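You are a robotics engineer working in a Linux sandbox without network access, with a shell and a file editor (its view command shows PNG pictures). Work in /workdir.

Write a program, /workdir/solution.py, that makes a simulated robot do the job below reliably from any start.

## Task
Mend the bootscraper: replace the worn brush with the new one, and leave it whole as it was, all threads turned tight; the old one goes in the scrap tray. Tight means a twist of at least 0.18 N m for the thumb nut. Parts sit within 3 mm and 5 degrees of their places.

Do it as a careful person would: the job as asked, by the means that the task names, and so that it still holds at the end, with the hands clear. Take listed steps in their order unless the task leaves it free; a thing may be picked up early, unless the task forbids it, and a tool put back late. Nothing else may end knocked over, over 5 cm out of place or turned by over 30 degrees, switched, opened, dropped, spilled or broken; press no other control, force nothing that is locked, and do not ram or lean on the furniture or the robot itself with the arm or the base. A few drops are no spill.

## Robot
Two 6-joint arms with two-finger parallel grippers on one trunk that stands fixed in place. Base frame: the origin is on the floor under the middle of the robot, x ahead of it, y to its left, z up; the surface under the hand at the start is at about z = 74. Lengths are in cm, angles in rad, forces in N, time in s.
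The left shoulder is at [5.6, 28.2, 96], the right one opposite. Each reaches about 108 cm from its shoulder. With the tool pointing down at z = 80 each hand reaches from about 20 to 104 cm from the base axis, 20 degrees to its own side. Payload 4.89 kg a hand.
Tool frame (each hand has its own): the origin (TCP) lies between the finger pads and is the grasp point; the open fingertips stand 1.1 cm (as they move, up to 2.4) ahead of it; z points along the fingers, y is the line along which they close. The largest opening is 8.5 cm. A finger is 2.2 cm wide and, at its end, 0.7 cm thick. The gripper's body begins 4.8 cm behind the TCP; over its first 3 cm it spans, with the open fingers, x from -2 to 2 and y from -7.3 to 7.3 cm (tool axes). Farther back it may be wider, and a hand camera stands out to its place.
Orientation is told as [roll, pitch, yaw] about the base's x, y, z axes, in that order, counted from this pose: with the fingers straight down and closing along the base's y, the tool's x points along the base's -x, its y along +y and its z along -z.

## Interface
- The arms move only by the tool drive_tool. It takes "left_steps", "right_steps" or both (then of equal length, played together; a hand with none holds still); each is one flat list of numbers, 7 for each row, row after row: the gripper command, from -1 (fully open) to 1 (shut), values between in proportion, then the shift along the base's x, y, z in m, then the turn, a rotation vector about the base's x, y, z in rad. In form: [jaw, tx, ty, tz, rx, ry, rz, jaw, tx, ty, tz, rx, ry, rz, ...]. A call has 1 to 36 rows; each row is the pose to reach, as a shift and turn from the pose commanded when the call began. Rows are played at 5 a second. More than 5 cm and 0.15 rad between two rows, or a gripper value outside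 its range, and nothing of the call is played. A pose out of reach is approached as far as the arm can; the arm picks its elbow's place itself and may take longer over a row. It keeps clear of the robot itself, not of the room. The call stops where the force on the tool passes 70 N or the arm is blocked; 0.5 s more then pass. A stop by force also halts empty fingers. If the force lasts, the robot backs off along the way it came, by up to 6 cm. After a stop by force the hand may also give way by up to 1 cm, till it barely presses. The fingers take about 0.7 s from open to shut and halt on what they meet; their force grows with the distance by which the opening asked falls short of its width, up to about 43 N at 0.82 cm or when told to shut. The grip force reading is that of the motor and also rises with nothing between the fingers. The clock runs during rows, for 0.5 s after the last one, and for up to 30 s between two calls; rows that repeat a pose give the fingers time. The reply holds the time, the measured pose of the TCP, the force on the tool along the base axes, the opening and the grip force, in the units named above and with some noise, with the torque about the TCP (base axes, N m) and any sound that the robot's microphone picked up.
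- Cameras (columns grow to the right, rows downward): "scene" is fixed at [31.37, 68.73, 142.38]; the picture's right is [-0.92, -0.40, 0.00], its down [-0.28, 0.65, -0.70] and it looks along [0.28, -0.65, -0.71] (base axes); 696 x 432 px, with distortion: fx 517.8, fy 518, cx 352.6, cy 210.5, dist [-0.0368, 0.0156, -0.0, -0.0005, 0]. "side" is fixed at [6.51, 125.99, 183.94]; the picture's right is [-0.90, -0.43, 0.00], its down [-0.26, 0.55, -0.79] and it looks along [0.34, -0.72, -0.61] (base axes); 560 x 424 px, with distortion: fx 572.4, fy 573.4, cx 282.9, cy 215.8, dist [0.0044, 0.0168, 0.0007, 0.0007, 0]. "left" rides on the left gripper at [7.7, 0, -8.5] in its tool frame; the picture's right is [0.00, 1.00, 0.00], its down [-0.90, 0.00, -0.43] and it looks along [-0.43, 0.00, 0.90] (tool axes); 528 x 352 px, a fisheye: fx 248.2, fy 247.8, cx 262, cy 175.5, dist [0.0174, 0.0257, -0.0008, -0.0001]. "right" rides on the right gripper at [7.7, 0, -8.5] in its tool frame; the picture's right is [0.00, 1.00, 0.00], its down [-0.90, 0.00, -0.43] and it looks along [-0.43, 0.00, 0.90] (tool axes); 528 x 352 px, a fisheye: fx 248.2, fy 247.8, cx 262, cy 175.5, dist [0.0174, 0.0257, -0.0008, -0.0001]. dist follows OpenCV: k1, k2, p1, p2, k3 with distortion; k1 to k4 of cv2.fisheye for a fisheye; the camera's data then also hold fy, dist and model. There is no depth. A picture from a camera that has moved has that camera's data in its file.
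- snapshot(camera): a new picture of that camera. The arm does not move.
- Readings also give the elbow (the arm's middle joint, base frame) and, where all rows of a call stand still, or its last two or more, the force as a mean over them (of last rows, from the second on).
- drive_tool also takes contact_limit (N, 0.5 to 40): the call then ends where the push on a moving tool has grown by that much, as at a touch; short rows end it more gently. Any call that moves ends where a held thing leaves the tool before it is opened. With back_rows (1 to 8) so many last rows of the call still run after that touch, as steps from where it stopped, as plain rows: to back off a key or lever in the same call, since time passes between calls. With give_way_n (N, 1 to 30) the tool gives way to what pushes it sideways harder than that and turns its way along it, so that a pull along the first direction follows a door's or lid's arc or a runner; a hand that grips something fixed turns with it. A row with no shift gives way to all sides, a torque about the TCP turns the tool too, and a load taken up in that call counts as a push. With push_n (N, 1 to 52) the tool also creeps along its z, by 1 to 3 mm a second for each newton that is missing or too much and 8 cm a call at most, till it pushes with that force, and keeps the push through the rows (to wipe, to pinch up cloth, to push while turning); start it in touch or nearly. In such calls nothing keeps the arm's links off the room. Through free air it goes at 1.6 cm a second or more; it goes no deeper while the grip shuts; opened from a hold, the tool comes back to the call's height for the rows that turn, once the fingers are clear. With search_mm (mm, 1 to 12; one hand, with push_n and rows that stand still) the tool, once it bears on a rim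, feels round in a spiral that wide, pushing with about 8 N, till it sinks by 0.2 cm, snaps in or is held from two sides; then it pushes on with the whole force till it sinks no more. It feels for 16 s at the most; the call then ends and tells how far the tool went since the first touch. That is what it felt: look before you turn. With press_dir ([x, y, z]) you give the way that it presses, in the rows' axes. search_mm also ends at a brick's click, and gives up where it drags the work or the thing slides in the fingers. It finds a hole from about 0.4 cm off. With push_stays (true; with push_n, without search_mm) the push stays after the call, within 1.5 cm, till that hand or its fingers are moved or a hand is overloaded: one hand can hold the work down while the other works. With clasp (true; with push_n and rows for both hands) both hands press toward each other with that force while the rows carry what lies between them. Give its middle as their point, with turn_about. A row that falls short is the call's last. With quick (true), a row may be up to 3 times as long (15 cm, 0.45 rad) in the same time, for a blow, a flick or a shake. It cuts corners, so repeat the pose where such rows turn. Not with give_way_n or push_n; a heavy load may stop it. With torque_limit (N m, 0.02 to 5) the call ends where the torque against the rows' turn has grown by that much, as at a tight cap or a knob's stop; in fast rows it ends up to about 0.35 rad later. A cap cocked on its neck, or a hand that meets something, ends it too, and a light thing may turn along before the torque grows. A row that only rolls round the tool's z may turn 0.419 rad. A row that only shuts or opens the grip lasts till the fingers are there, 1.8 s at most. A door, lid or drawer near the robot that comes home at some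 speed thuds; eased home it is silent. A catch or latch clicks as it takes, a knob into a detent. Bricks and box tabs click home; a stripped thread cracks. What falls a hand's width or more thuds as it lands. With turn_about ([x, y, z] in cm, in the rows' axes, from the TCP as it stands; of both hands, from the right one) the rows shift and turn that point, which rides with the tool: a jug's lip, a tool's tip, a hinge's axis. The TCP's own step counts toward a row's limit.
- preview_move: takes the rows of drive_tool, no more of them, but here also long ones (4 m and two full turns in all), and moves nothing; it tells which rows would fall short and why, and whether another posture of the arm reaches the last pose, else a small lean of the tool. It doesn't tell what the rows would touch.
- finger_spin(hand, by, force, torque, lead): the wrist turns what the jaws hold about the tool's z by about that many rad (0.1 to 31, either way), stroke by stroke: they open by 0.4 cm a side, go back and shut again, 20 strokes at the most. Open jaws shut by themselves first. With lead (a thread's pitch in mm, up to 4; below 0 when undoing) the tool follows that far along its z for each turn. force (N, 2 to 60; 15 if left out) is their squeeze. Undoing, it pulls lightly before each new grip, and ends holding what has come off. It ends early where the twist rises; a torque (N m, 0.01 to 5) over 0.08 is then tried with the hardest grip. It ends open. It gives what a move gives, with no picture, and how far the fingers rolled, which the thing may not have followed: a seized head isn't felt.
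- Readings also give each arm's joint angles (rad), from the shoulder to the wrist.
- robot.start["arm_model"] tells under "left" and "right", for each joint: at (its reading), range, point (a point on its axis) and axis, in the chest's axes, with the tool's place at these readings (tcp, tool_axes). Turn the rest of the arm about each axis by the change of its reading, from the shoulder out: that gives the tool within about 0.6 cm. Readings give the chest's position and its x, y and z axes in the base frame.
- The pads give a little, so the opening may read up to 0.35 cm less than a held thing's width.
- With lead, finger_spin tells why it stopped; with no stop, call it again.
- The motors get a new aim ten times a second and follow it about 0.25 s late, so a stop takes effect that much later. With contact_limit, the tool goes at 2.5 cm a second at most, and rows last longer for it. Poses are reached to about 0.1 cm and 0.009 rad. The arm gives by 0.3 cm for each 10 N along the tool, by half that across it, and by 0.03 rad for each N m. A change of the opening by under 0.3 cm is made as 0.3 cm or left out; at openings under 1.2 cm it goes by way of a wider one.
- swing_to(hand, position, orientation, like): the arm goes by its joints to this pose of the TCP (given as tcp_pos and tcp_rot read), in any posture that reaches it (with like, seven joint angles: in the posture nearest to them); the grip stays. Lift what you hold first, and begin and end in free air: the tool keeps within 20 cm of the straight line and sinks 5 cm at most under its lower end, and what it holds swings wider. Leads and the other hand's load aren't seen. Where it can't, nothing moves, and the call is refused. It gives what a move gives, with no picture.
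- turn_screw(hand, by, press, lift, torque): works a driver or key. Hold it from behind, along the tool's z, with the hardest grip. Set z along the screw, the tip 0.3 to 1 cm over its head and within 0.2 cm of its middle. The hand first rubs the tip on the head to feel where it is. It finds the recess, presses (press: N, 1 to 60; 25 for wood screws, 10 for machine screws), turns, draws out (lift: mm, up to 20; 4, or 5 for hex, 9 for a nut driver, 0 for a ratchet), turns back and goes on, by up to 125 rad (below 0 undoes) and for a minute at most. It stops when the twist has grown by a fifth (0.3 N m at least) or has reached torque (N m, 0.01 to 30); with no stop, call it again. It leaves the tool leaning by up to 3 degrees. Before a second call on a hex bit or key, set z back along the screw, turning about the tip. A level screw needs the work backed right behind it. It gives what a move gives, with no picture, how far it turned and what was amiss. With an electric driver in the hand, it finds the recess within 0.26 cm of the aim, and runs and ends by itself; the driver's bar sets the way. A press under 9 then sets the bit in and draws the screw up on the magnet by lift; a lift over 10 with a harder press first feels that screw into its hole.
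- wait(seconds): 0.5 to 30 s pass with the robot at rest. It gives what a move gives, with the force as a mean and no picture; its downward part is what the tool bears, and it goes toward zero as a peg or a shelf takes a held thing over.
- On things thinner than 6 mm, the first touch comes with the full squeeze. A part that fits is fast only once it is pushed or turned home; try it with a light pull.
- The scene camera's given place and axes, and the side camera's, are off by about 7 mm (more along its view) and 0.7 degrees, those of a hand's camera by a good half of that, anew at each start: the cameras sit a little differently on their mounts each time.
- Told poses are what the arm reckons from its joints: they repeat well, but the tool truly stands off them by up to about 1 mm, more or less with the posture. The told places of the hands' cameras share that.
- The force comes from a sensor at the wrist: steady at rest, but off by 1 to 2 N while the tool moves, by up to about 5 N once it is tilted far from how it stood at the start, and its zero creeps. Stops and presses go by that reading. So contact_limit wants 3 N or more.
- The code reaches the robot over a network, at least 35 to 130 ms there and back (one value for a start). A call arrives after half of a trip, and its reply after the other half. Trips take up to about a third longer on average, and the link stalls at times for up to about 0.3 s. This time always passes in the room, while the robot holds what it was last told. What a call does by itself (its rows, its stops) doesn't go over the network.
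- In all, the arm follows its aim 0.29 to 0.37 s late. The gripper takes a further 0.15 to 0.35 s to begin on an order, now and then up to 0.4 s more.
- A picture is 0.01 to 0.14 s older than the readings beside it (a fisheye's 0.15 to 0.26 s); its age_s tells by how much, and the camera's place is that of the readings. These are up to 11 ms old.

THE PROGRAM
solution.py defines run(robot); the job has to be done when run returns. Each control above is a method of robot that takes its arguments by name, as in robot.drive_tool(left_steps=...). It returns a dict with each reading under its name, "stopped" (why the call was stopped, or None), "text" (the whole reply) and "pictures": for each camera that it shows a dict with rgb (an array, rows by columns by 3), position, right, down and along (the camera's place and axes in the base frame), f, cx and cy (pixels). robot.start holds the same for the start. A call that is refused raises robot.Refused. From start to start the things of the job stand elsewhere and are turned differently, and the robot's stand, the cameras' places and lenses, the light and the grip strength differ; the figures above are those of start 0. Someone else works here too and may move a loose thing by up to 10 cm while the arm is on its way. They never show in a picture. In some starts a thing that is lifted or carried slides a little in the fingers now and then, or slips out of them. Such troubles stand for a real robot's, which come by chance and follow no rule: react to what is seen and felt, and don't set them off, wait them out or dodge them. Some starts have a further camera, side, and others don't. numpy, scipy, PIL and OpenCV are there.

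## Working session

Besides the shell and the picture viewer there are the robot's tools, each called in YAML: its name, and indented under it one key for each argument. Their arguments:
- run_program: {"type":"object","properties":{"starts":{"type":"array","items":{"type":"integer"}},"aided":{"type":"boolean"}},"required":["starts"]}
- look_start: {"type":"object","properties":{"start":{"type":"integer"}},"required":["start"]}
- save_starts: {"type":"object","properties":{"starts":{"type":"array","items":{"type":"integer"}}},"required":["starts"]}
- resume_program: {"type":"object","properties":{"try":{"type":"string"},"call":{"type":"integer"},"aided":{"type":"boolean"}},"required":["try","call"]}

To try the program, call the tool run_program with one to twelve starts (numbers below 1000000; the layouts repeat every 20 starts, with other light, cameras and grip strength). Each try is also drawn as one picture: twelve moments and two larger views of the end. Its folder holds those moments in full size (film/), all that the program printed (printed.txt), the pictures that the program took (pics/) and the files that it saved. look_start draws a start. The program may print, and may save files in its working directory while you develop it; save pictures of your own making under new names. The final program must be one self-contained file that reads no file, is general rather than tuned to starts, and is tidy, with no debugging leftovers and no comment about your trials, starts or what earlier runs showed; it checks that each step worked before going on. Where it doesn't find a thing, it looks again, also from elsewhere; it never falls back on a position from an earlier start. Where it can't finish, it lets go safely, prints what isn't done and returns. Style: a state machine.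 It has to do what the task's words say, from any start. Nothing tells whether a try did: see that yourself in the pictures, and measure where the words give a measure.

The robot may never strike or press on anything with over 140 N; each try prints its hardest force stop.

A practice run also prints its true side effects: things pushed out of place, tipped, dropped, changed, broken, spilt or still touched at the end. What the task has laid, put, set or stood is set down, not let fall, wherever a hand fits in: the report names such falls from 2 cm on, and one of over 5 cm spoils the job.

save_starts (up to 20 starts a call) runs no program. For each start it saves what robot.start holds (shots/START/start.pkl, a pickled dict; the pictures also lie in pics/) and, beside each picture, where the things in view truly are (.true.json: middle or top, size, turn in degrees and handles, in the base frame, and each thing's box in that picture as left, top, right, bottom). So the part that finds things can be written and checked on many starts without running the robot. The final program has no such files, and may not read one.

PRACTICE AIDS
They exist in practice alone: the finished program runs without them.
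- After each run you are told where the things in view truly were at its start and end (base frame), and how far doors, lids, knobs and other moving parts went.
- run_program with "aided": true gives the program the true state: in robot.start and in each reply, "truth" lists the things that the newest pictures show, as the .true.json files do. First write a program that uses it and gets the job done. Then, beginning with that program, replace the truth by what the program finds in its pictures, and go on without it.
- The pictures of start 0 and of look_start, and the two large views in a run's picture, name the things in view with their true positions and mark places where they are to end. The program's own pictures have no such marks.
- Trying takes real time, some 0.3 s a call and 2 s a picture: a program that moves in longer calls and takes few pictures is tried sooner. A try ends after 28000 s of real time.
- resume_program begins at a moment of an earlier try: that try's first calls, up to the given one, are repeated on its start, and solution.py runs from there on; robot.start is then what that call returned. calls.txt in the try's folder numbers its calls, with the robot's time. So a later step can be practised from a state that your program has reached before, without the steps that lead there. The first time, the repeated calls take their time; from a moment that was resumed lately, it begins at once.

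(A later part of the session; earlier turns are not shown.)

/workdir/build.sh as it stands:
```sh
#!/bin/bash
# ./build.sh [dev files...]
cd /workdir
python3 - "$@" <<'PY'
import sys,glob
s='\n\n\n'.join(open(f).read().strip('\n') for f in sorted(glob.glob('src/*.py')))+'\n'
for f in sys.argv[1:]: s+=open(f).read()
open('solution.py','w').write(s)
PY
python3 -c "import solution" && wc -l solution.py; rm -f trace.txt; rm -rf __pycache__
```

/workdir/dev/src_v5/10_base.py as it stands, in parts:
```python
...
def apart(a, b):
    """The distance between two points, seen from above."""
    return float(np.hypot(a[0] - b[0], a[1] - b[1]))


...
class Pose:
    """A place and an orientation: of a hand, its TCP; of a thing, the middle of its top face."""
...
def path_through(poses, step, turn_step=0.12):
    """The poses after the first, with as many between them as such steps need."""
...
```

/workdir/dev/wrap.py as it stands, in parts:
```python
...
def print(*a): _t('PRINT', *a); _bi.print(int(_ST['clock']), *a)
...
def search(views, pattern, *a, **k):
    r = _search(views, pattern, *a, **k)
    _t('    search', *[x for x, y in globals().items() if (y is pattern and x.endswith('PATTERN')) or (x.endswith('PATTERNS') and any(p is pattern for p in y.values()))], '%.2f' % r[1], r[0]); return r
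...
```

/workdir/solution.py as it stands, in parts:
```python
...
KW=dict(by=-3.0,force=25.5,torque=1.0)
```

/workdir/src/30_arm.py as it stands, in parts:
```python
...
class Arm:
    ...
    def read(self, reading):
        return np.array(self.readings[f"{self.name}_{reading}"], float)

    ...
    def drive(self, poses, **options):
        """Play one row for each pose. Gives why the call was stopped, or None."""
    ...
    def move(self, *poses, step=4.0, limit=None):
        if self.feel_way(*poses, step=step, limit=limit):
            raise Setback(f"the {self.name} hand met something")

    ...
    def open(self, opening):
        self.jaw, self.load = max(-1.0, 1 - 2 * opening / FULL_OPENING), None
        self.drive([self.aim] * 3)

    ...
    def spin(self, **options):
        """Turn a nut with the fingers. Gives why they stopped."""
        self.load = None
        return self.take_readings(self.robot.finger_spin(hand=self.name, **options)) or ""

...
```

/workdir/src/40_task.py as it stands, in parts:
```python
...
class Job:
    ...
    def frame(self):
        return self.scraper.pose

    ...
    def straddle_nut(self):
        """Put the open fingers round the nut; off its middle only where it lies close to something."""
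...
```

resume_program:
  try: "034_start146"
  call: 52
  aided: true

```text
start 146: the program ran to its end; ended at 4392 s after 961 calls; force stops 0; side effects: none; picture: runs/038_start146/film.png
truly, at the start (base frame, cm): scraper frame middle [58.4, -6.8, 79.8], turned -81.0 degrees; new brush middle [57.1, -26.9, 76.6], turned -2.0 degrees; thumb nut middle [60.3, -18.2, 79.0], turned -81.0 degrees; worn brush middle [58.4, -6.8, 78.6], turned -81.0 degrees; scrap tray top [58.6, 24.1, 75.0], turned -2.0 degrees; scrap tray middle [58.6, 24.1, 75.9], turned -2.0 degrees; scraper kit board middle [57.8, -1.9, 74.3], turned -92.0 degrees; scraper leaflet middle [89.2, 7.0, 87.3], turned -100.0 degrees
truly, at the end (base frame, cm): scraper frame middle [56.9, -7.2, 79.8], turned -87.0 degrees; new brush middle [57.1, -26.8, 76.6], turned -2.0 degrees; thumb nut middle [57.5, -18.7, 79.0], turned -94.0 degrees; worn brush middle [56.9, -7.2, 78.6], turned -87.0 degrees; scrap tray top [58.6, 24.2, 75.0], turned -2.0 degrees; scraper kit board middle [57.8, -1.8, 74.3], turned -92.0 degrees; scrap tray middle [58.6, 24.2, 75.9], turned -2.0 degrees; scraper leaflet middle [89.2, 7.0, 87.3], turned -100.0 degrees
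None
```

```bash
cd /workdir; head -24 runs/038_start146/lab.txt | cut -c1-220; grep -c . runs/038_start146/lab.txt; grep "limit" runs/038_start146/lab.txt | cut -c1-220; grep undo runs/038_start146/lab.txt | sed -E 's/.*dyaw ([-0-9.]+).*/\1/' | sort -n | uniq -c | tr '\n' ';'; grep tight runs/038_start146/lab.txt | sed -E 's/.*yaw ([-0-9.]+)$/\1/' | tr '\n' ' '
```

```text
0 undo 96 [60.24, -18.08, 80.86] F[0.5, -0.6, 0.1] w3.87  rolled -0.995 n2 dyaw 57.0 [60.2, -18.2, 79.0] [58.4, -6.8, 79.8]
0 tight 118 [60.23, -18.1, 80.7] F[0.2, -0.3, 0.1] w4.0 the twist at the wrist rose to the torque asked fo rolled 2.496 n3 dyaw -61.0 [60.2, -18.2, 79.0] [58.4, -6.8, 79.8] yaw -85.0
1 undo 131 [60.19, -18.08, 80.84] F[0.7, -0.2, -0.3] w4.0  rolled -0.995 n1 dyaw 48.0 [60.2, -18.2, 79.0] [58.4, -6.8, 79.8]
1 tight 151 [60.23, -18.09, 80.81] F[0.9, 0.1, -0.5] w4.0 the twist at the wrist rose to the torque asked fo rolled 0.646 n2 dyaw -50.0 [60.2, -18.2, 79.0] [58.4, -6.8, 79.8] yaw -87.0
2 undo 169 [60.24, -18.15, 80.82] F[0.7, 0.0, -0.1] w3.87  rolled -0.995 n2 dyaw 57.0 [60.2, -18.2, 79.0] [58.4, -6.8, 79.8]
2 tight 188 [60.2, -18.14, 80.71] F[0.4, -0.2, -0.3] w4.0 the twist at the wrist rose to the torque asked fo rolled 1.065 n3 dyaw -59.0 [60.2, -18.2, 79.0] [58.4, -6.8, 79.8] yaw -89.0
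3 undo 199 [60.15, -18.1, 80.87] F[0.5, -0.4, -0.3] w4.0  rolled -0.995 n1 dyaw 38.0 [60.2, -18.2, 79.0] [58.4, -6.8, 79.8]
3 tight 217 [60.1, -18.06, 80.75] F[0.6, -0.5, -0.4] w3.87 the twist at the wrist rose to the torque asked fo rolled 0.471 n2 dyaw -37.0 [60.2, -18.2, 79.0] [58.4, -6.8, 79.8] yaw -88.0
4 undo 237 [60.22, -18.15, 80.89] F[0.2, -0.1, -0.7] w4.0  rolled -0.995 n2 dyaw 34.0 [60.2, -18.2, 79.0] [58.4, -6.8, 79.8]
4 tight 256 [60.13, -18.08, 80.78] F[-0.1, -0.3, -0.7] w3.92 the twist at the wrist rose to the torque asked fo rolled 0.803 n2 dyaw -34.0 [60.2, -18.2, 79.0] [58.4, -6.8, 79.8] yaw -88.0
5 undo 268 [60.07, -18.08, 80.84] F[0.7, -0.8, -0.7] w4.0  rolled -0.995 n1 dyaw 36.0 [60.1, -18.2, 79.0] [58.3, -6.9, 79.8]
5 tight 286 [60.11, -18.1, 80.74] F[0.8, -0.2, -0.3] w3.92 the twist at the wrist rose to the torque asked fo rolled 0.803 n2 dyaw -36.0 [60.1, -18.2, 79.0] [58.3, -6.9, 79.8] yaw -88.0
6 undo 305 [60.15, -18.14, 80.8] F[0.7, -0.9, 0.0] w3.87  rolled -0.995 n2 dyaw 57.0 [60.1, -18.2, 79.0] [58.3, -6.9, 79.8]
6 tight 324 [60.2, -18.19, 80.73] F[-0.3, 0.4, -0.1] w3.92 the twist at the wrist rose to the torque asked fo rolled 0.663 n2 dyaw -57.0 [60.1, -18.2, 79.0] [58.3, -6.9, 79.8] yaw -88.0
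7 undo 335 [60.08, -18.02, 80.87] F[-0.4, -0.2, -0.8] w4.0  rolled -0.995 n1 dyaw 46.0 [60.1, -18.2, 79.0] [58.3, -6.9, 79.8]
7 tight 395 [60.1, -18.15, 80.63] F[0.6, -0.4, -0.5] w4.0 the twist at the wrist rose to the torque asked fo rolled 9.006 n7 dyaw -55.0 [60.1, -18.2, 79.0] [58.3, -6.9, 79.8] yaw -97.0
8 undo 409 [60.07, -18.1, 80.84] F[0.6, -0.6, -0.6] w3.97  rolled -0.995 n1 dyaw 1.0 [60.1, -18.2, 79.0] [58.3, -6.9, 79.8]
8 tight 426 [60.05, -18.13, 80.75] F[0.1, -0.5, -1.0] w4.0 the twist at the wrist rose to the torque asked fo rolled 0.122 n2 dyaw 0.0 [60.1, -18.2, 79.0] [58.3, -6.9, 79.8] yaw -96.0
9 undo 438 [59.94, -18.07, 80.86] F[0.6, -1.2, -0.7] w3.97  rolled -0.995 n1 dyaw 0.0 [60.1, -18.2, 79.0] [58.3, -6.9, 79.8]
9 tight 454 [60.0, -18.05, 80.74] F[0.2, -0.6, -0.5] w4.0 the twist at the wrist rose to the torque asked fo rolled 0.122 n2 dyaw 0.0 [60.1, -18.2, 79.0] [58.3, -6.9, 79.8] yaw -96.0
10 undo 475 [60.05, -18.18, 80.87] F[0.9, 0.0, 0.3] w4.0  rolled -0.995 n2 dyaw 1.0 [60.0, -18.2, 79.0] [58.3, -6.9, 79.8]
10 tight 491 [60.07, -18.07, 80.73] F[0.4, -0.3, 0.2] w4.0 the twist at the wrist rose to the torque asked fo rolled 0.297 n2 dyaw 0.0 [60.0, -18.2, 79.0] [58.3, -6.9, 79.8] yaw -95.0
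11 undo 512 [60.07, -18.17, 80.9] F[0.8, 0.0, -0.1] w4.03  rolled -0.995 n2 dyaw 1.0 [60.0, -18.2, 79.0] [58.3, -6.9, 79.8]
11 tight 572 [60.06, -18.2, 80.62] F[1.3, -0.6, -0.9] w3.92 the twist at the wrist rose to the torque asked fo rolled 6.231 n7 dyaw -6.0 [60.0, -18.2, 79.0] [58.3, -6.9, 79.8] yaw -100.0
240
      8 0.0;     28 1.0;      1 2.0;      1 10.0;      1 14.0;      2 32.0;      3 33.0;      3 34.0;      1 35.0;      7 36.0;      3 37.0;      7 38.0;      5 39.0;      1 40.0;      2 41.0;      4 42.0;      2 43.0;      4 44.0;      2 45.0;      2 46.0;      3 47.0;      5 48.0;      2 49.0;      3 50.0;      2 51.0;      2 52.0;      1 53.0;      4 54.0;      1 55.0;      9 57.0;      1 58.0;-85.0 -87.0 -89.0 -88.0 -88.0 -88.0 -88.0 -97.0 -96.0 -96.0 -95.0 -100.0 -99.0 -99.0 -98.0 -97.0 -97.0 -97.0 -96.0 -96.0 -95.0 -95.0 -94.0 -94.0 -97.0 -96.0 -95.0 -100.0 -99.0 -99.0 -98.0 -98.0 -97.0 -96.0 -96.0 -95.0 -95.0 -94.0 -94.0 -93.0 -93.0 -90.0 -90.0 -91.0 -90.0 -90.0 -91.0 -90.0 -90.0 -90.0 -90.0 -91.0 -90.0 -90.0 -90.0 -92.0 -91.0 -91.0 -91.0 -91.0 -85.0 -91.0 -89.0 -92.0 -91.0 -90.0 -91.0 -90.0 -92.0 -90.0 -92.0 -92.0 -95.0 -91.0 -94.0 -92.0 -92.0 -92.0 -97.0 -96.0 -92.0 -92.0 -93.0 -93.0 -92.0 -92.0 -96.0 -92.0 -93.0 -93.0 -92.0 -92.0 -91.0 -95.0 -92.0 -93.0 -92.0 -95.0 -93.0 -89.0 -91.0 -92.0 -98.0 -98.0 -97.0 -97.0 -93.0 -93.0 -94.0 -94.0 -94.0 -94.0 -94.0 -94.0 -94.0 -93.0 -93.0 -94.0 -94.0 -94.0 
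```

```bash
cd /workdir && cat > dev/jolt2.py <<'E'
def run(robot):
    r=robot.finger_spin(hand='right',lead=-1.25,**KW)
    print(KW,r['clock'], *[r['right_'+k] for k in ('tcp_pos','tcp_rot','force','gripper_width','finger_force')], (r['stopped'] or '')[:60], r.get('fingers rolled'), r.get('strokes'))
E
(cat dev/jolt2.py; echo "KW=dict(by=-3.0,force=25.5,torque=1.0)") > solution.py
```

```text
(no output)
```

resume_program:
  try: "034_start146"
  call: 52
  aided: true

```text
start 146: the program ran to its end; ended at 82 s after 1 calls; force stops 1, the hardest at 112 N; side effects: scraper nut is still touched; picture: runs/039_start146/film.png
truly, at the start (base frame, cm): scraper frame middle [58.4, -6.8, 79.8], turned -81.0 degrees; new brush middle [57.1, -26.9, 76.6], turned -2.0 degrees; thumb nut middle [60.3, -18.2, 79.0], turned -81.0 degrees; worn brush middle [58.4, -6.8, 78.6], turned -81.0 degrees; scrap tray top [58.6, 24.1, 75.0], turned -2.0 degrees; scrap tray middle [58.6, 24.1, 75.9], turned -2.0 degrees; scraper kit board middle [57.8, -1.9, 74.3], turned -92.0 degrees; scraper leaflet middle [89.2, 7.0, 87.3], turned -100.0 degrees
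truly, at the end (base frame, cm): scraper frame middle [58.2, -6.5, 79.8], turned -80.0 degrees; new brush middle [57.1, -26.9, 76.6], turned -2.0 degrees; thumb nut middle [60.2, -17.9, 79.1], turned 87.0 degrees; worn brush middle [58.3, -6.5, 78.6], turned -80.0 degrees; scrap tray top [58.6, 24.1, 75.0], turned -2.0 degrees; scraper kit board middle [57.8, -1.9, 74.3], turned -92.0 degrees; scrap tray middle [58.6, 24.1, 75.9], turned -2.0 degrees; scraper leaflet middle [89.2, 7.0, 87.3], turned -100.0 degrees
{'by': -3.0, 'force': 25.5, 'torque': 1.0} 82.4 [60.24, -17.92, 80.72] [0.004, -0.007, 1.908] [2.6, 4.0, 0.2] 2.69 42.1 the force on the tool passed its limit at 112 N (the reading -0.122 1
```

```bash
cd /workdir && (cat dev/jolt2.py; echo "KW=dict(by=-0.8,force=12,torque=0.6)") > solution.py
```

```text
(no output)
```

resume_program:
  try: "034_start146"
  call: 52
  aided: true

```text
start 146: the program ran to its end; ended at 82 s after 1 calls; force stops 1, the hardest at 120 N; side effects: scraper nut is still touched; picture: runs/040_start146/film.png
truly, at the start (base frame, cm): scraper frame middle [58.4, -6.8, 79.8], turned -81.0 degrees; new brush middle [57.1, -26.9, 76.6], turned -2.0 degrees; thumb nut middle [60.3, -18.2, 79.0], turned -81.0 degrees; worn brush middle [58.4, -6.8, 78.6], turned -81.0 degrees; scrap tray top [58.6, 24.1, 75.0], turned -2.0 degrees; scrap tray middle [58.6, 24.1, 75.9], turned -2.0 degrees; scraper kit board middle [57.8, -1.9, 74.3], turned -92.0 degrees; scraper leaflet middle [89.2, 7.0, 87.3], turned -100.0 degrees
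truly, at the end (base frame, cm): scraper frame middle [58.3, -6.5, 79.8], turned -81.0 degrees; new brush middle [57.1, -26.9, 76.6], turned -2.0 degrees; thumb nut middle [60.2, -17.9, 79.1], turned 124.0 degrees; worn brush middle [58.3, -6.5, 78.6], turned -81.0 degrees; scrap tray top [58.6, 24.1, 75.0], turned -2.0 degrees; scraper kit board middle [57.8, -1.9, 74.3], turned -92.0 degrees; scrap tray middle [58.6, 24.1, 75.9], turned -2.0 degrees; scraper leaflet middle [89.2, 7.0, 87.3], turned -100.0 degrees
{'by': -0.8, 'force': 12, 'torque': 0.6} 82.3 [60.26, -17.95, 80.74] [0.007, -0.004, 1.89] [0.4, 2.5, 0.3] 2.59 42.0 the force on the tool passed its limit at 120 N (the reading -0.122 1
```

```bash
cd /workdir && cat > dev/jolt3.py <<'E'
import random,time
def run(robot):
    g=random.SystemRandom(); d=round(g.uniform(0,1.5),2); time.sleep(d); k=g.randrange(3)
    for _ in range(k): robot.wait(seconds=0.5)
    r=robot.finger_spin(hand='right',lead=-1.25,by=-1.0,force=25,torque=1.0)
    print('SPIN',d,k,r['clock'], r['right_tcp_rot'], (r['stopped'] or '')[:60], r.get('fingers rolled'), r.get('strokes'))
E
cp dev/jolt3.py solution.py
```

```text
(no output)
```

resume_program:
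  try: "034_start146"
  call: 52
  aided: true

```text
start 146: the program ran to its end; ended at 89 s after 3 calls; force stops 0; side effects: none; picture: runs/041_start146/film.png
truly, at the start (base frame, cm): scraper frame middle [58.4, -6.8, 79.8], turned -81.0 degrees; new brush middle [57.1, -26.9, 76.6], turned -2.0 degrees; thumb nut middle [60.3, -18.2, 79.0], turned -81.0 degrees; worn brush middle [58.4, -6.8, 78.6], turned -81.0 degrees; scrap tray top [58.6, 24.1, 75.0], turned -2.0 degrees; scrap tray middle [58.6, 24.1, 75.9], turned -2.0 degrees; scraper kit board middle [57.8, -1.9, 74.3], turned -92.0 degrees; scraper leaflet middle [89.2, 7.0, 87.3], turned -100.0 degrees
truly, at the end (base frame, cm): scraper frame middle [58.4, -6.8, 79.8], turned -81.0 degrees; new brush middle [57.1, -26.9, 76.6], turned -2.0 degrees; thumb nut middle [60.3, -18.2, 79.0], turned -24.0 degrees; worn brush middle [58.4, -6.8, 78.6], turned -81.0 degrees; scrap tray top [58.6, 24.1, 75.0], turned -2.0 degrees; scraper kit board middle [57.8, -1.9, 74.3], turned -92.0 degrees; scrap tray middle [58.6, 24.1, 75.9], turned -2.0 degrees; scraper leaflet middle [89.2, 7.0, 87.3], turned -100.0 degrees
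SPIN 1.28 2 88.9 [0.002, -0.002, 2.73]  -0.995 1
```

resume_program:
  try: "034_start146"
  call: 52
  aided: true

```text
start 146: the program ran to its end; ended at 89 s after 3 calls; force stops 0; side effects: none; picture: runs/042_start146/film.png
truly, at the start (base frame, cm): scraper frame middle [58.4, -6.8, 79.8], turned -81.0 degrees; new brush middle [57.1, -26.9, 76.6], turned -2.0 degrees; thumb nut middle [60.3, -18.2, 79.0], turned -81.0 degrees; worn brush middle [58.4, -6.8, 78.6], turned -81.0 degrees; scrap tray top [58.6, 24.1, 75.0], turned -2.0 degrees; scrap tray middle [58.6, 24.1, 75.9], turned -2.0 degrees; scraper kit board middle [57.8, -1.9, 74.3], turned -92.0 degrees; scraper leaflet middle [89.2, 7.0, 87.3], turned -100.0 degrees
truly, at the end (base frame, cm): scraper frame middle [58.4, -6.8, 79.8], turned -81.0 degrees; new brush middle [57.1, -26.9, 76.6], turned -2.0 degrees; thumb nut middle [60.3, -18.2, 79.0], turned -24.0 degrees; worn brush middle [58.4, -6.8, 78.6], turned -81.0 degrees; scrap tray top [58.6, 24.1, 75.0], turned -2.0 degrees; scraper kit board middle [57.8, -1.9, 74.3], turned -92.0 degrees; scrap tray middle [58.6, 24.1, 75.9], turned -2.0 degrees; scraper leaflet middle [89.2, 7.0, 87.3], turned -100.0 degrees
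SPIN 1.28 2 88.9 [0.002, -0.002, 2.73]  -0.995 1
```

resume_program:
  try: "034_start146"
  call: 52
  aided: true

```text
start 146: the program ran to its end; ended at 85 s after 2 calls; force stops 1, the hardest at 110 N; side effects: scraper nut is still touched; picture: runs/043_start146/film.png
truly, at the start (base frame, cm): scraper frame middle [58.4, -6.8, 79.8], turned -81.0 degrees; new brush middle [57.1, -26.9, 76.6], turned -2.0 degrees; thumb nut middle [60.3, -18.2, 79.0], turned -81.0 degrees; worn brush middle [58.4, -6.8, 78.6], turned -81.0 degrees; scrap tray top [58.6, 24.1, 75.0], turned -2.0 degrees; scrap tray middle [58.6, 24.1, 75.9], turned -2.0 degrees; scraper kit board middle [57.8, -1.9, 74.3], turned -92.0 degrees; scraper leaflet middle [89.2, 7.0, 87.3], turned -100.0 degrees
truly, at the end (base frame, cm): scraper frame middle [58.3, -6.4, 79.8], turned -80.0 degrees; new brush middle [57.1, -26.9, 76.6], turned -2.0 degrees; thumb nut middle [60.2, -17.8, 79.1], turned 97.0 degrees; worn brush middle [58.2, -6.5, 78.6], turned -81.0 degrees; scrap tray top [58.6, 24.1, 75.0], turned -2.0 degrees; scraper kit board middle [57.8, -1.9, 74.3], turned -92.0 degrees; scrap tray middle [58.6, 24.1, 75.9], turned -2.0 degrees; scraper leaflet middle [89.2, 7.0, 87.3], turned -100.0 degrees
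SPIN 1.2 1 84.7 [0.009, -0.005, 1.923] the force on the tool passed its limit at 110 N (the reading -0.122 1
```

resume_program:
  try: "034_start146"
  call: 52
  aided: true

```text
start 146: the program ran to its end; ended at 87 s after 2 calls; force stops 0; side effects: none; picture: runs/044_start146/film.png
truly, at the start (base frame, cm): scraper frame middle [58.4, -6.8, 79.8], turned -81.0 degrees; new brush middle [57.1, -26.9, 76.6], turned -2.0 degrees; thumb nut middle [60.3, -18.2, 79.0], turned -81.0 degrees; worn brush middle [58.4, -6.8, 78.6], turned -81.0 degrees; scrap tray top [58.6, 24.1, 75.0], turned -2.0 degrees; scrap tray middle [58.6, 24.1, 75.9], turned -2.0 degrees; scraper kit board middle [57.8, -1.9, 74.3], turned -92.0 degrees; scraper leaflet middle [89.2, 7.0, 87.3], turned -100.0 degrees
truly, at the end (base frame, cm): scraper frame middle [58.4, -6.8, 79.8], turned -81.0 degrees; new brush middle [57.1, -26.9, 76.6], turned -2.0 degrees; thumb nut middle [60.3, -18.2, 79.0], turned -24.0 degrees; worn brush middle [58.4, -6.8, 78.6], turned -81.0 degrees; scrap tray top [58.6, 24.1, 75.0], turned -2.0 degrees; scraper kit board middle [57.8, -1.9, 74.3], turned -92.0 degrees; scrap tray middle [58.6, 24.1, 75.9], turned -2.0 degrees; scraper leaflet middle [89.2, 7.0, 87.3], turned -100.0 degrees
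SPIN 0.53 1 87.1 [0.002, -0.002, 2.731]  -0.995 1
```

resume_program:
  try: "034_start146"
  call: 52
  aided: true

```text
start 146: the program ran to its end; ended at 87 s after 2 calls; force stops 0; side effects: none; picture: runs/045_start146/film.png
truly, at the start (base frame, cm): scraper frame middle [58.4, -6.8, 79.8], turned -81.0 degrees; new brush middle [57.1, -26.9, 76.6], turned -2.0 degrees; thumb nut middle [60.3, -18.2, 79.0], turned -81.0 degrees; worn brush middle [58.4, -6.8, 78.6], turned -81.0 degrees; scrap tray top [58.6, 24.1, 75.0], turned -2.0 degrees; scrap tray middle [58.6, 24.1, 75.9], turned -2.0 degrees; scraper kit board middle [57.8, -1.9, 74.3], turned -92.0 degrees; scraper leaflet middle [89.2, 7.0, 87.3], turned -100.0 degrees
truly, at the end (base frame, cm): scraper frame middle [58.4, -6.8, 79.8], turned -81.0 degrees; new brush middle [57.1, -26.9, 76.6], turned -2.0 degrees; thumb nut middle [60.3, -18.2, 79.0], turned -24.0 degrees; worn brush middle [58.4, -6.8, 78.6], turned -81.0 degrees; scrap tray top [58.6, 24.1, 75.0], turned -2.0 degrees; scraper kit board middle [57.8, -1.9, 74.3], turned -92.0 degrees; scrap tray middle [58.6, 24.1, 75.9], turned -2.0 degrees; scraper leaflet middle [89.2, 7.0, 87.3], turned -100.0 degrees
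SPIN 0.07 1 86.7 [0.0, 0.0, 2.729]  -0.995 1
```

resume_program:
  try: "034_start146"
  call: 52
  aided: true

```text
start 146: the program ran to its end; ended at 89 s after 3 calls; force stops 0; side effects: none; picture: runs/046_start146/film.png
truly, at the start (base frame, cm): scraper frame middle [58.4, -6.8, 79.8], turned -81.0 degrees; new brush middle [57.1, -26.9, 76.6], turned -2.0 degrees; thumb nut middle [60.3, -18.2, 79.0], turned -81.0 degrees; worn brush middle [58.4, -6.8, 78.6], turned -81.0 degrees; scrap tray top [58.6, 24.1, 75.0], turned -2.0 degrees; scrap tray middle [58.6, 24.1, 75.9], turned -2.0 degrees; scraper kit board middle [57.8, -1.9, 74.3], turned -92.0 degrees; scraper leaflet middle [89.2, 7.0, 87.3], turned -100.0 degrees
truly, at the end (base frame, cm): scraper frame middle [58.4, -6.8, 79.8], turned -81.0 degrees; new brush middle [57.1, -26.9, 76.6], turned -2.0 degrees; thumb nut middle [60.3, -18.2, 79.0], turned -24.0 degrees; worn brush middle [58.4, -6.8, 78.6], turned -81.0 degrees; scrap tray top [58.6, 24.1, 75.0], turned -2.0 degrees; scraper kit board middle [57.8, -1.9, 74.3], turned -92.0 degrees; scrap tray middle [58.6, 24.1, 75.9], turned -2.0 degrees; scraper leaflet middle [89.2, 7.0, 87.3], turned -100.0 degrees
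SPIN 1.03 2 88.7 [0.0, -0.002, 2.733]  -0.995 1
```

```bash
cd /workdir && python3 - <<'E'
import glob,re,os
out={}
for f in sorted(glob.glob('runs/0[123]*_start*/trace.txt')):
    v=[float(m) for m in re.findall(r'drive r .* w 2\.[56]\d+ (\d+\.\d)',open(f).read())]
    if v: out[int(re.search(r'start(\d+)',f).group(1))]=sorted(v)[len(v)//2]
print(sorted(((v,k) for k,v in out.items()),reverse=True)[:20])
E
cat > dev/joltlab.py <<'E'

_L = open('lab.txt', 'w')
def _nut(s):
    t = {x['name']: x for x in s.robot.snapshot(camera='right')['truth'] if 'centre' in x}
    return t['thumb nut'], t['scraper frame']
def _turn(arm, angle, step, **o):
    return arm.drive(path_through([arm.aim, arm.aim @ Pose([0, 0, 0], angle)], 1.0, step), **o) or ''
def _lab(s):
    arm, rng = s.fitter, np.random.default_rng(int(s.frame.origin[0] * 1e4))
    s.straddle_nut(); home = arm.aim; n0, f = _nut(s); n = n0; tq = 0
    for k in range(75):
        a, fa, how = n['yaw'], f['centre'], 'AAB'[k % 3] if k else 'A'
        if how == 'A':
            stop = arm.spin(by=-0.5, lead=-1.25, force=25, torque=1.0)
        else:
            arm.jaw = 1.0; arm.drive([arm.aim] * 3); stop = _turn(arm, 0.6, 0.03)
        n, f = _nut(s)
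        _bi.print(k, how, 'tq %.2f from %d dyaw %d shift %.2f' % (tq, (a - n0['yaw'] + 180) % 360 - 180, (n['yaw'] - a + 180) % 360 - 180, apart(fa, f['centre'])), stop[:50], file=_L, flush=True)
        place = home.origin + np.subtract(n['centre'], n0['centre']) * [1, 1, 0]
        for _ in range(4):
            if how != 'B' or _: 
                if arm.opening < 3.5: arm.open(NUT_OPENING)
                arm.move(Pose(place, home.yaw + 0.6), step=1.0); arm.jaw = 1.0; arm.drive([arm.aim] * 3)
            tq = rng.uniform(0.1, 0.25); stop = _turn(arm, -1.2, 0.04, torque_limit=tq)
            if stop: break
        if 'limit' in stop: _bi.print(k, 'TIGHTEN', stop[:60], file=_L, flush=True)
        arm.open(NUT_OPENING)
        n, f = _nut(s); place = home.origin + np.subtract(n['centre'], n0['centre']) * [1, 1, 0]
        arm.move(Pose(place + rng.normal(0, .06, 3) * [1, 1, .5], home.yaw + rng.uniform(-.3, .3)), step=1.0)
    return None
_lab.__name__ = 'unscrew_nut'; Job.unscrew_nut = _lab
E
./build.sh dev/wrap.py dev/joltlab.py; rm -f lab.txt
```

```text
[(44.9, 106), (44.7, 13), (44.0, 107), (44.0, 48), (43.9, 129), (43.9, 111), (43.8, 123), (43.7, 147), (43.0, 22), (42.8, 115), (42.8, 30), (42.8, 24), (42.8, 0), (42.7, 152), (41.9, 138), (41.9, 113), (41.9, 47), (41.9, 38), (41.8, 146), (41.7, 112)]
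1546 solution.py
```

run_program:
  starts: [106,13,107,48,129,111,123,147,22,115,152,146]
  aided: true

```text
start 106: the program ran to its end; ended at 1299 s after 636 calls; force stops 0; side effects: none; picture: runs/047_start106/film.png
truly, at the start (base frame, cm): scraper frame middle [58.4, -6.8, 79.8], turned -81.0 degrees; new brush middle [57.1, -26.9, 76.6], turned -2.0 degrees; thumb nut middle [60.3, -18.2, 79.0], turned -81.0 degrees; worn brush middle [58.4, -6.8, 78.6], turned -81.0 degrees; scrap tray top [58.6, 24.1, 75.0], turned -2.0 degrees; scrap tray middle [58.6, 24.1, 75.9], turned -2.0 degrees; scraper kit board middle [57.8, -1.9, 74.3], turned -92.0 degrees; scraper leaflet middle [89.2, 7.0, 87.3], turned -100.0 degrees
truly, at the end (base frame, cm): scraper frame middle [57.6, -7.1, 79.8], turned -84.0 degrees; new brush middle [57.0, -26.9, 76.6], turned -2.0 degrees; thumb nut middle [58.9, -18.6, 79.0], turned -78.0 degrees; worn brush middle [57.6, -7.2, 78.6], turned -84.0 degrees; scrap tray top [58.6, 24.1, 75.0], turned -2.0 degrees; scrap tray middle [58.6, 24.1, 75.9], turned -2.0 degrees; scraper kit board middle [57.8, -1.9, 74.3], turned -92.0 degrees; scraper leaflet middle [89.2, 7.0, 87.3], turned -100.0 degrees
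1298 Not done: the worn brush isn't in the tray; the new brush isn't fitted; the nut isn't tightened on the new brush

start 13: the program ran to its end; ended at 1435 s after 690 calls; force stops 4, the hardest at 111 N; side effects: none; picture: runs/047_start13/film.png
truly, at the start (base frame, cm): scraper frame middle [53.9, -6.6, 79.8], turned -74.0 degrees; new brush middle [53.0, -35.3, 76.6], turned 20.0 degrees; thumb nut middle [57.1, -17.6, 79.0], turned -74.0 degrees; worn brush middle [53.9, -6.6, 78.6], turned -74.0 degrees; scrap tray top [52.3, 21.9, 75.0], turned 4.0 degrees; scrap tray middle [52.3, 21.9, 75.9], turned 4.0 degrees; scraper kit board middle [54.0, -4.0, 74.3], turned -86.0 degrees; scraper leaflet middle [84.9, 3.8, 87.3], turned -87.0 degrees
truly, at the end (base frame, cm): scraper frame middle [52.4, -6.1, 79.8], turned -82.0 degrees; new brush middle [52.9, -35.4, 76.6], turned 20.0 degrees; thumb nut middle [54.0, -17.5, 79.0], turned -79.0 degrees; worn brush middle [52.3, -6.1, 78.6], turned -82.0 degrees; scrap tray top [52.2, 21.9, 75.0], turned 4.0 degrees; scrap tray middle [52.2, 21.9, 75.9], turned 4.0 degrees; scraper kit board middle [53.8, -4.1, 74.3], turned -86.0 degrees; scraper leaflet middle [84.9, 3.8, 87.3], turned -87.0 degrees
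1435 Not done: the worn brush isn't in the tray; the new brush isn't fitted; the nut isn't tightened on the new brush

start 107: the program ran to its end; ended at 1284 s after 636 calls; force stops 0; side effects: none; picture: runs/047_start107/film.png
truly, at the start (base frame, cm): scraper frame middle [58.1, -6.2, 79.8], turned -92.0 degrees; new brush middle [54.1, -31.3, 76.6], turned -172.0 degrees; thumb nut middle [57.7, -17.7, 79.0], turned -92.0 degrees; worn brush middle [58.1, -6.2, 78.6], turned -92.0 degrees; scrap tray top [61.1, 25.9, 75.0], turned 0.0 degrees; scrap tray middle [61.1, 25.9, 75.9], turned 0.0 degrees; scraper kit board middle [60.9, -0.1, 74.3], turned -90.0 degrees
truly, at the end (base frame, cm): scraper frame middle [57.5, -6.3, 79.8], turned -95.0 degrees; new brush middle [54.1, -31.2, 76.6], turned -172.0 degrees; thumb nut middle [56.4, -17.7, 79.0], turned -94.0 degrees; worn brush middle [57.5, -6.3, 78.6], turned -95.0 degrees; scrap tray top [61.1, 25.9, 75.0], turned 0.0 degrees; scrap tray middle [61.1, 25.9, 75.9], turned 0.0 degrees; scraper kit board middle [60.9, -0.1, 74.3], turned -90.0 degrees
1283 Not done: the worn brush isn't in the tray; the new brush isn't fitted; the nut isn't tightened on the new brush

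start 48: the program ran to its end; ended at 1372 s after 655 calls; force stops 1, the hardest at 105 N; side effects: none; picture: runs/047_start48/film.png
truly, at the start (base frame, cm): scraper frame middle [50.8, -14.9, 79.8], turned -90.0 degrees; new brush middle [48.9, -39.7, 76.6], turned 29.0 degrees; thumb nut middle [50.8, -26.4, 79.0], turned -90.0 degrees; worn brush middle [50.8, -14.9, 78.6], turned -90.0 degrees; scrap tray top [53.5, 13.1, 75.0], turned 2.0 degrees; scrap tray middle [53.5, 13.1, 75.9], turned 2.0 degrees; scraper kit board middle [54.6, -12.9, 74.3], turned -88.0 degrees; scraper leaflet middle [85.9, -10.1, 87.3], turned -88.0 degrees
truly, at the end (base frame, cm): scraper frame middle [49.8, -14.9, 79.8], turned -95.0 degrees; new brush middle [48.9, -39.7, 76.6], turned 29.0 degrees; thumb nut middle [48.8, -26.3, 79.0], turned -94.0 degrees; worn brush middle [49.7, -14.9, 78.6], turned -95.0 degrees; scrap tray top [53.5, 13.0, 75.0], turned 2.0 degrees; scrap tray middle [53.5, 13.0, 75.9], turned 2.0 degrees; scraper kit board middle [54.5, -12.9, 74.3], turned -88.0 degrees; scraper leaflet middle [85.9, -10.1, 87.3], turned -88.0 degrees
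1372 Not done: the worn brush isn't in the tray; the new brush isn't fitted; the nut isn't tightened on the new brush

start 129: the program ran to its end; ended at 1323 s after 640 calls; force stops 0; side effects: none; picture: runs/047_start129/film.png
truly, at the start (base frame, cm): scraper frame middle [73.2, -3.1, 79.8], turned -92.0 degrees; new brush middle [72.4, -36.6, 76.6], turned 38.0 degrees; thumb nut middle [72.8, -14.6, 79.0], turned -92.0 degrees; worn brush middle [73.2, -3.1, 78.6], turned -92.0 degrees; scrap tray top [70.7, 18.9, 75.0], turned -3.0 degrees; scrap tray middle [70.7, 18.9, 75.9], turned -3.0 degrees; scraper kit board middle [69.5, -7.0, 74.3], turned -93.0 degrees
truly, at the end (base frame, cm): scraper frame middle [73.5, -2.9, 79.8], turned -92.0 degrees; new brush middle [72.8, -36.5, 76.6], turned 38.0 degrees; thumb nut middle [73.2, -14.4, 79.0], turned -90.0 degrees; worn brush middle [73.4, -2.9, 78.6], turned -92.0 degrees; scrap tray top [71.0, 19.0, 75.0], turned -2.0 degrees; scrap tray middle [71.0, 19.0, 75.9], turned -2.0 degrees; scraper kit board middle [69.9, -6.9, 74.3], turned -92.0 degrees
1323 Not done: the worn brush isn't in the tray; the new brush isn't fitted; the nut isn't tightened on the new brush

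start 111: the program ran to its end; ended at 1351 s after 649 calls; force stops 2, the hardest at 79 N; side effects: none; picture: runs/047_start111/film.png
truly, at the start (base frame, cm): scraper frame middle [66.0, -9.6, 79.8], turned -85.0 degrees; new brush middle [67.1, -38.3, 76.6], turned -145.0 degrees; thumb nut middle [67.0, -21.0, 79.0], turned -85.0 degrees; worn brush middle [66.0, -9.6, 78.6], turned -85.0 degrees; scrap tray top [68.9, 21.8, 75.0], turned 0.0 degrees; scrap tray middle [68.9, 21.8, 75.9], turned 0.0 degrees; scraper kit board middle [69.0, -4.2, 74.3], turned -90.0 degrees
truly, at the end (base frame, cm): scraper frame middle [65.6, -9.4, 79.8], turned -87.0 degrees; new brush middle [67.1, -38.3, 76.6], turned -145.0 degrees; thumb nut middle [66.2, -20.9, 79.0], turned -85.0 degrees; worn brush middle [65.6, -9.5, 78.6], turned -87.0 degrees; scrap tray top [68.9, 21.8, 75.0], turned 0.0 degrees; scrap tray middle [68.9, 21.8, 75.9], turned 0.0 degrees; scraper kit board middle [69.0, -4.2, 74.3], turned -90.0 degrees
1351 Not done: the worn brush isn't in the tray; the new brush isn't fitted; the nut isn't tightened on the new brush

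start 123: the program ran to its end; ended at 1300 s after 640 calls; force stops 1, the hardest at 70 N; side effects: none; picture: runs/047_start123/film.png
truly, at the start (base frame, cm): scraper frame middle [58.7, -5.2, 79.8], turned -83.0 degrees; new brush middle [55.9, -30.1, 76.6], turned -174.0 degrees; thumb nut middle [60.2, -16.6, 79.0], turned -83.0 degrees; worn brush middle [58.7, -5.2, 78.6], turned -83.0 degrees; scrap tray top [56.1, 24.0, 75.0], turned 2.0 degrees; scrap tray middle [56.1, 24.0, 75.9], turned 2.0 degrees; scraper kit board middle [56.9, -2.0, 74.3], turned -88.0 degrees; scraper leaflet middle [88.3, -11.7, 87.3], turned -95.0 degrees
truly, at the end (base frame, cm): scraper frame middle [58.2, -5.3, 79.8], turned -85.0 degrees; new brush middle [55.9, -30.1, 76.6], turned -174.0 degrees; thumb nut middle [59.1, -16.7, 79.0], turned -83.0 degrees; worn brush middle [58.2, -5.3, 78.6], turned -85.0 degrees; scrap tray top [56.1, 24.0, 75.0], turned 2.0 degrees; scrap tray middle [56.1, 24.0, 75.9], turned 2.0 degrees; scraper kit board middle [56.9, -2.0, 74.3], turned -88.0 degrees; scraper leaflet middle [88.3, -11.7, 87.3], turned -95.0 degrees
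1300 Not done: the worn brush isn't in the tray; the new brush isn't fitted; the nut isn't tightened on the new brush

start 147: the program ran to its end; ended at 1268 s after 636 calls; force stops 0; side effects: none; picture: runs/047_start147/film.png
truly, at the start (base frame, cm): scraper frame middle [58.1, -6.2, 79.8], turned -92.0 degrees; new brush middle [54.1, -31.3, 76.6], turned -172.0 degrees; thumb nut middle [57.7, -17.7, 79.0], turned -92.0 degrees; worn brush middle [58.1, -6.2, 78.6], turned -92.0 degrees; scrap tray top [61.1, 25.9, 75.0], turned 0.0 degrees; scrap tray middle [61.1, 25.9, 75.9], turned 0.0 degrees; scraper kit board middle [60.9, -0.1, 74.3], turned -90.0 degrees
truly, at the end (base frame, cm): scraper frame middle [57.3, -6.3, 79.8], turned -95.0 degrees; new brush middle [54.1, -31.3, 76.6], turned -172.0 degrees; thumb nut middle [56.3, -17.7, 79.0], turned -91.0 degrees; worn brush middle [57.3, -6.3, 78.6], turned -95.0 degrees; scrap tray top [61.1, 25.9, 75.0], turned 0.0 degrees; scrap tray middle [61.1, 25.9, 75.9], turned 0.0 degrees; scraper kit board middle [60.9, -0.1, 74.3], turned -90.0 degrees
1267 Not done: the worn brush isn't in the tray; the new brush isn't fitted; the nut isn't tightened on the new brush

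start 22: the program ran to its end; ended at 1290 s after 637 calls; force stops 1, the hardest at 112 N; side effects: none; picture: runs/047_start22/film.png
truly, at the start (base frame, cm): scraper frame middle [59.0, -9.1, 79.8], turned -93.0 degrees; new brush middle [54.2, -31.2, 76.6], turned -176.0 degrees; thumb nut middle [58.4, -20.5, 79.0], turned -93.0 degrees; worn brush middle [59.0, -9.1, 78.6], turned -93.0 degrees; scrap tray top [59.9, 20.9, 75.0], turned 0.0 degrees; scrap tray middle [59.9, 20.9, 75.9], turned 0.0 degrees; scraper kit board middle [59.8, -5.1, 74.3], turned -90.0 degrees; scraper leaflet middle [90.1, -4.0, 87.3], turned -90.0 degrees
truly, at the end (base frame, cm): scraper frame middle [58.1, -9.2, 79.8], turned -97.0 degrees; new brush middle [54.1, -31.2, 76.6], turned -176.0 degrees; thumb nut middle [56.8, -20.6, 79.0], turned -94.0 degrees; worn brush middle [58.0, -9.2, 78.6], turned -97.0 degrees; scrap tray top [59.9, 20.9, 75.0], turned 0.0 degrees; scrap tray middle [59.9, 20.9, 75.9], turned 0.0 degrees; scraper kit board middle [59.8, -5.1, 74.3], turned -90.0 degrees; scraper leaflet middle [90.1, -4.0, 87.3], turned -90.0 degrees
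1289 Not done: the worn brush isn't in the tray; the new brush isn't fitted; the nut isn't tightened on the new brush

start 115: the program ran to its end; ended at 1297 s after 646 calls; force stops 0; side effects: none; picture: runs/047_start115/film.png
truly, at the start (base frame, cm): scraper frame middle [60.7, -3.0, 79.8], turned -86.0 degrees; new brush middle [55.3, -28.5, 76.6], turned 20.0 degrees; thumb nut middle [61.6, -14.5, 79.0], turned -86.0 degrees; worn brush middle [60.7, -3.0, 78.6], turned -86.0 degrees; scrap tray top [59.6, 28.3, 75.0], turned -2.0 degrees; scrap tray middle [59.6, 28.3, 75.9], turned -2.0 degrees; scraper leaflet middle [87.3, -6.1, 87.3], turned -90.0 degrees; scraper kit board middle [58.7, 2.3, 74.3], turned -92.0 degrees
truly, at the end (base frame, cm): scraper frame middle [58.3, -3.7, 79.8], turned -95.0 degrees; new brush middle [54.9, -28.6, 76.6], turned 20.0 degrees; thumb nut middle [57.3, -15.1, 79.0], turned -92.0 degrees; worn brush middle [58.3, -3.6, 78.6], turned -95.0 degrees; scrap tray top [59.4, 28.1, 75.0], turned -2.0 degrees; scrap tray middle [59.4, 28.1, 75.9], turned -2.0 degrees; scraper leaflet middle [87.3, -6.1, 87.3], turned -90.0 degrees; scraper kit board middle [58.4, 2.1, 74.3], turned -92.0 degrees
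1297 Not done: the worn brush isn't in the tray; the new brush isn't fitted; the nut isn't tightened on the new brush

start 152: the program ran to its end; ended at 1329 s after 644 calls; force stops 0; side effects: none; picture: runs/047_start152/film.png
truly, at the start (base frame, cm): scraper frame middle [58.3, -4.4, 79.8], turned -91.0 degrees; new brush middle [58.7, -35.4, 76.6], turned -153.0 degrees; thumb nut middle [58.1, -15.9, 79.0], turned -91.0 degrees; worn brush middle [58.3, -4.4, 78.6], turned -91.0 degrees; scrap tray top [62.7, 17.9, 75.0], turned 1.0 degrees; scrap tray middle [62.7, 17.9, 75.9], turned 1.0 degrees; scraper kit board middle [63.2, -8.1, 74.3], turned -89.0 degrees; scraper leaflet middle [96.2, -9.9, 87.3], turned -75.0 degrees
truly, at the end (base frame, cm): scraper frame middle [57.1, -4.3, 79.8], turned -99.0 degrees; new brush middle [58.5, -35.4, 76.6], turned -153.0 degrees; thumb nut middle [55.3, -15.6, 79.0], turned -97.0 degrees; worn brush middle [57.0, -4.3, 78.6], turned -99.0 degrees; scrap tray top [62.5, 17.9, 75.0], turned 1.0 degrees; scrap tray middle [62.5, 17.9, 75.9], turned 1.0 degrees; scraper kit board middle [63.0, -8.1, 74.3], turned -89.0 degrees; scraper leaflet middle [96.2, -9.9, 87.3], turned -75.0 degrees
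1328 Not done: the worn brush isn't in the tray; the new brush isn't fitted; the nut isn't tightened on the new brush

start 146: the program ran to its end; ended at 1371 s after 660 calls; force stops 2, the hardest at 93 N; side effects: none; picture: runs/047_start146/film.png
truly, at the start (base frame, cm): scraper frame middle [58.4, -6.8, 79.8], turned -81.0 degrees; new brush middle [57.1, -26.9, 76.6], turned -2.0 degrees; thumb nut middle [60.3, -18.2, 79.0], turned -81.0 degrees; worn brush middle [58.4, -6.8, 78.6], turned -81.0 degrees; scrap tray top [58.6, 24.1, 75.0], turned -2.0 degrees; scrap tray middle [58.6, 24.1, 75.9], turned -2.0 degrees; scraper kit board middle [57.8, -1.9, 74.3], turned -92.0 degrees; scraper leaflet middle [89.2, 7.0, 87.3], turned -100.0 degrees
truly, at the end (base frame, cm): scraper frame middle [57.5, -6.4, 79.8], turned -86.0 degrees; new brush middle [57.1, -26.8, 76.6], turned -2.0 degrees; thumb nut middle [58.3, -17.8, 79.0], turned -85.0 degrees; worn brush middle [57.5, -6.4, 78.6], turned -86.0 degrees; scrap tray top [58.6, 24.1, 75.0], turned -2.0 degrees; scrap tray middle [58.6, 24.1, 75.9], turned -2.0 degrees; scraper kit board middle [57.9, -1.8, 74.3], turned -92.0 degrees; scraper leaflet middle [89.2, 7.0, 87.3], turned -100.0 degrees
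1371 Not done: the worn brush isn't in the tray; the new brush isn't fitted; the nut isn't tightened on the new brush
```

```bash
cd /workdir; head -12 runs/047_start146/lab.txt; wc -l runs/047_*/lab.txt | tail -1; grep -h " [AB] " runs/047_*/lab.txt | awk '{n[$2]++} END{for(k in n) print k,n[k]}'; grep "limit\|TIGHTEN" runs/047_*/lab.txt | cut -c10-160; echo shifts; awk '$10>=0.2 {print FILENAME, $0}' runs/047_*/lab.txt | cut -c10-120 | head -30
```

```text
0 A tq 0.00 from 0 dyaw 28 shift 0.00 
1 A tq 0.18 from 2 dyaw 22 shift 0.00 
2 B tq 0.16 from 5 dyaw 34 shift 0.00 
3 A tq 0.16 from 5 dyaw 24 shift 0.00 
4 A tq 0.18 from 2 dyaw 29 shift 0.00 
5 B tq 0.12 from 7 dyaw 34 shift 0.00 
6 A tq 0.23 from 1 dyaw 28 shift 0.10 
7 A tq 0.13 from 4 dyaw 25 shift 0.00 
8 B tq 0.18 from 2 dyaw 32 shift 0.00 
9 A tq 0.17 from 4 dyaw 28 shift 0.00 
10 A tq 0.23 from 1 dyaw 26 shift 0.00 
10 TIGHTEN stopped in row 11 (right hand): the force on the tool passed
  908 total
A 600
B 300
start111/lab.txt:21 TIGHTEN stopped in row 14 (right hand): the force on the tool passed
start111/lab.txt:40 A tq 0.20 from 1 dyaw 72 shift 0.10 the force on the tool passed its limit at 70 N (th
start123/lab.txt:10 TIGHTEN stopped in row 11 (right hand): the force on the tool passed
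start13/lab.txt:3 TIGHTEN stopped in row 13 (right hand): the force on the tool passed
start13/lab.txt:29 TIGHTEN stopped in row 14 (right hand): the force on the tool passed
start13/lab.txt:36 TIGHTEN stopped in row 13 (right hand): the force on the tool passed
start13/lab.txt:69 TIGHTEN stopped in row 12 (right hand): the force on the tool passed
start146/lab.txt:10 TIGHTEN stopped in row 11 (right hand): the force on the tool passed
start146/lab.txt:68 TIGHTEN stopped in row 16 (right hand): the force on the tool passed
start22/lab.txt:36 A tq 0.21 from 2 dyaw 82 shift 0.00 the force on the tool passed its limit at 112 N (t
shifts
start111/lab.txt 21 TIGHTEN stopped in row 14 (right hand): the force on the tool passed
start123/lab.txt 10 TIGHTEN stopped in row 11 (right hand): the force on the tool passed
start13/lab.txt 3 TIGHTEN stopped in row 13 (right hand): the force on the tool passed
start13/lab.txt 29 TIGHTEN stopped in row 14 (right hand): the force on the tool passed
start13/lab.txt 36 TIGHTEN stopped in row 13 (right hand): the force on the tool passed
start13/lab.txt 69 TIGHTEN stopped in row 12 (right hand): the force on the tool passed
start13/lab.txt 73 A tq 0.20 from -6 dyaw 121 shift 0.22 
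start146/lab.txt 10 TIGHTEN stopped in row 11 (right hand): the force on the tool passed
start146/lab.txt 68 TIGHTEN stopped in row 16 (right hand): the force on the tool passed
start152/lab.txt 38 B tq 0.15 from 1 dyaw 124 shift 0.30 
start48/lab.txt 32 B tq 0.11 from 5 dyaw 71 shift 0.22 stopped in row 4 (right hand): the force on the to
```

```bash
cd /workdir && cat dev/inject2.py
```

```text
# ---- dev: drop each brush once, near the pegs
_INJ = {}
_drive0 = Arm.drive
def _drive1(s, poses, **o):
    if 'rng' not in _INJ:
        _INJ['rng'] = rng = np.random.default_rng(int(np.asarray(s.robot.start['pictures']['scene']['rgb']).sum()) + _SEED)
        _INJ['plan'] = {k: rng.uniform(*r) for k, r in _PLAN.items()}
        _t('PLAN', _INJ['plan'])
    st = _ST.get('state'); d = _INJ['plan'].get(st); job = _ST['job']
    if s.load is None or d is None or 'push_n' in o or 'torque_limit' in o: return _drive0(s, poses, **o)
    peg = job.frame.to_base([-11.5 if st == 'scrap_worn_brush' else 11.5, 0, 0])
    if 'nut' in st:
        near = [(apart((p @ job.hold).origin, peg) > d) == (st == 'lay_nut_aside') and (p @ job.hold).origin[2] > 81.5 for p in poses]
    else:
        near = [apart((p @ job.hold).origin, peg) < d for p in poses]
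    if not any(near): return _drive0(s, poses, **o)
    del _INJ['plan'][st]
    _drive0(s, poses[:near.index(True) + 1], **o)
    load, s.load, s.jaw = s.load, None, 1 - 2 * (s.load + 0.6) / FULL_OPENING
    _drive0(s, [s.aim] * 2); s.jaw = 1.0; _drive0(s, [s.aim] * 3)
    print('INJECTED', st, (job.frame.inverse @ s.pose @ job.hold))
    s.load = load
    return s.take_readings(s.readings, s.aim)
Arm.drive = _drive1
_SEED = 0
_PLAN = {'scrap_worn_brush': (1.0, 9.5), 'fit_new_brush': (1.5, 13)}
```

```bash
cd /workdir && sed -i "s/^_PLAN = .*/_PLAN = {'scrap_worn_brush': (1.0, 14), 'fit_new_brush': (1.5, 18), 'lay_nut_aside': (0.2, 5.5), 'start_nut': (0.3, 6)}/" dev/inject2.py && ./build.sh dev/wrap.py dev/inject2.py
```

```text
1543 solution.py
```

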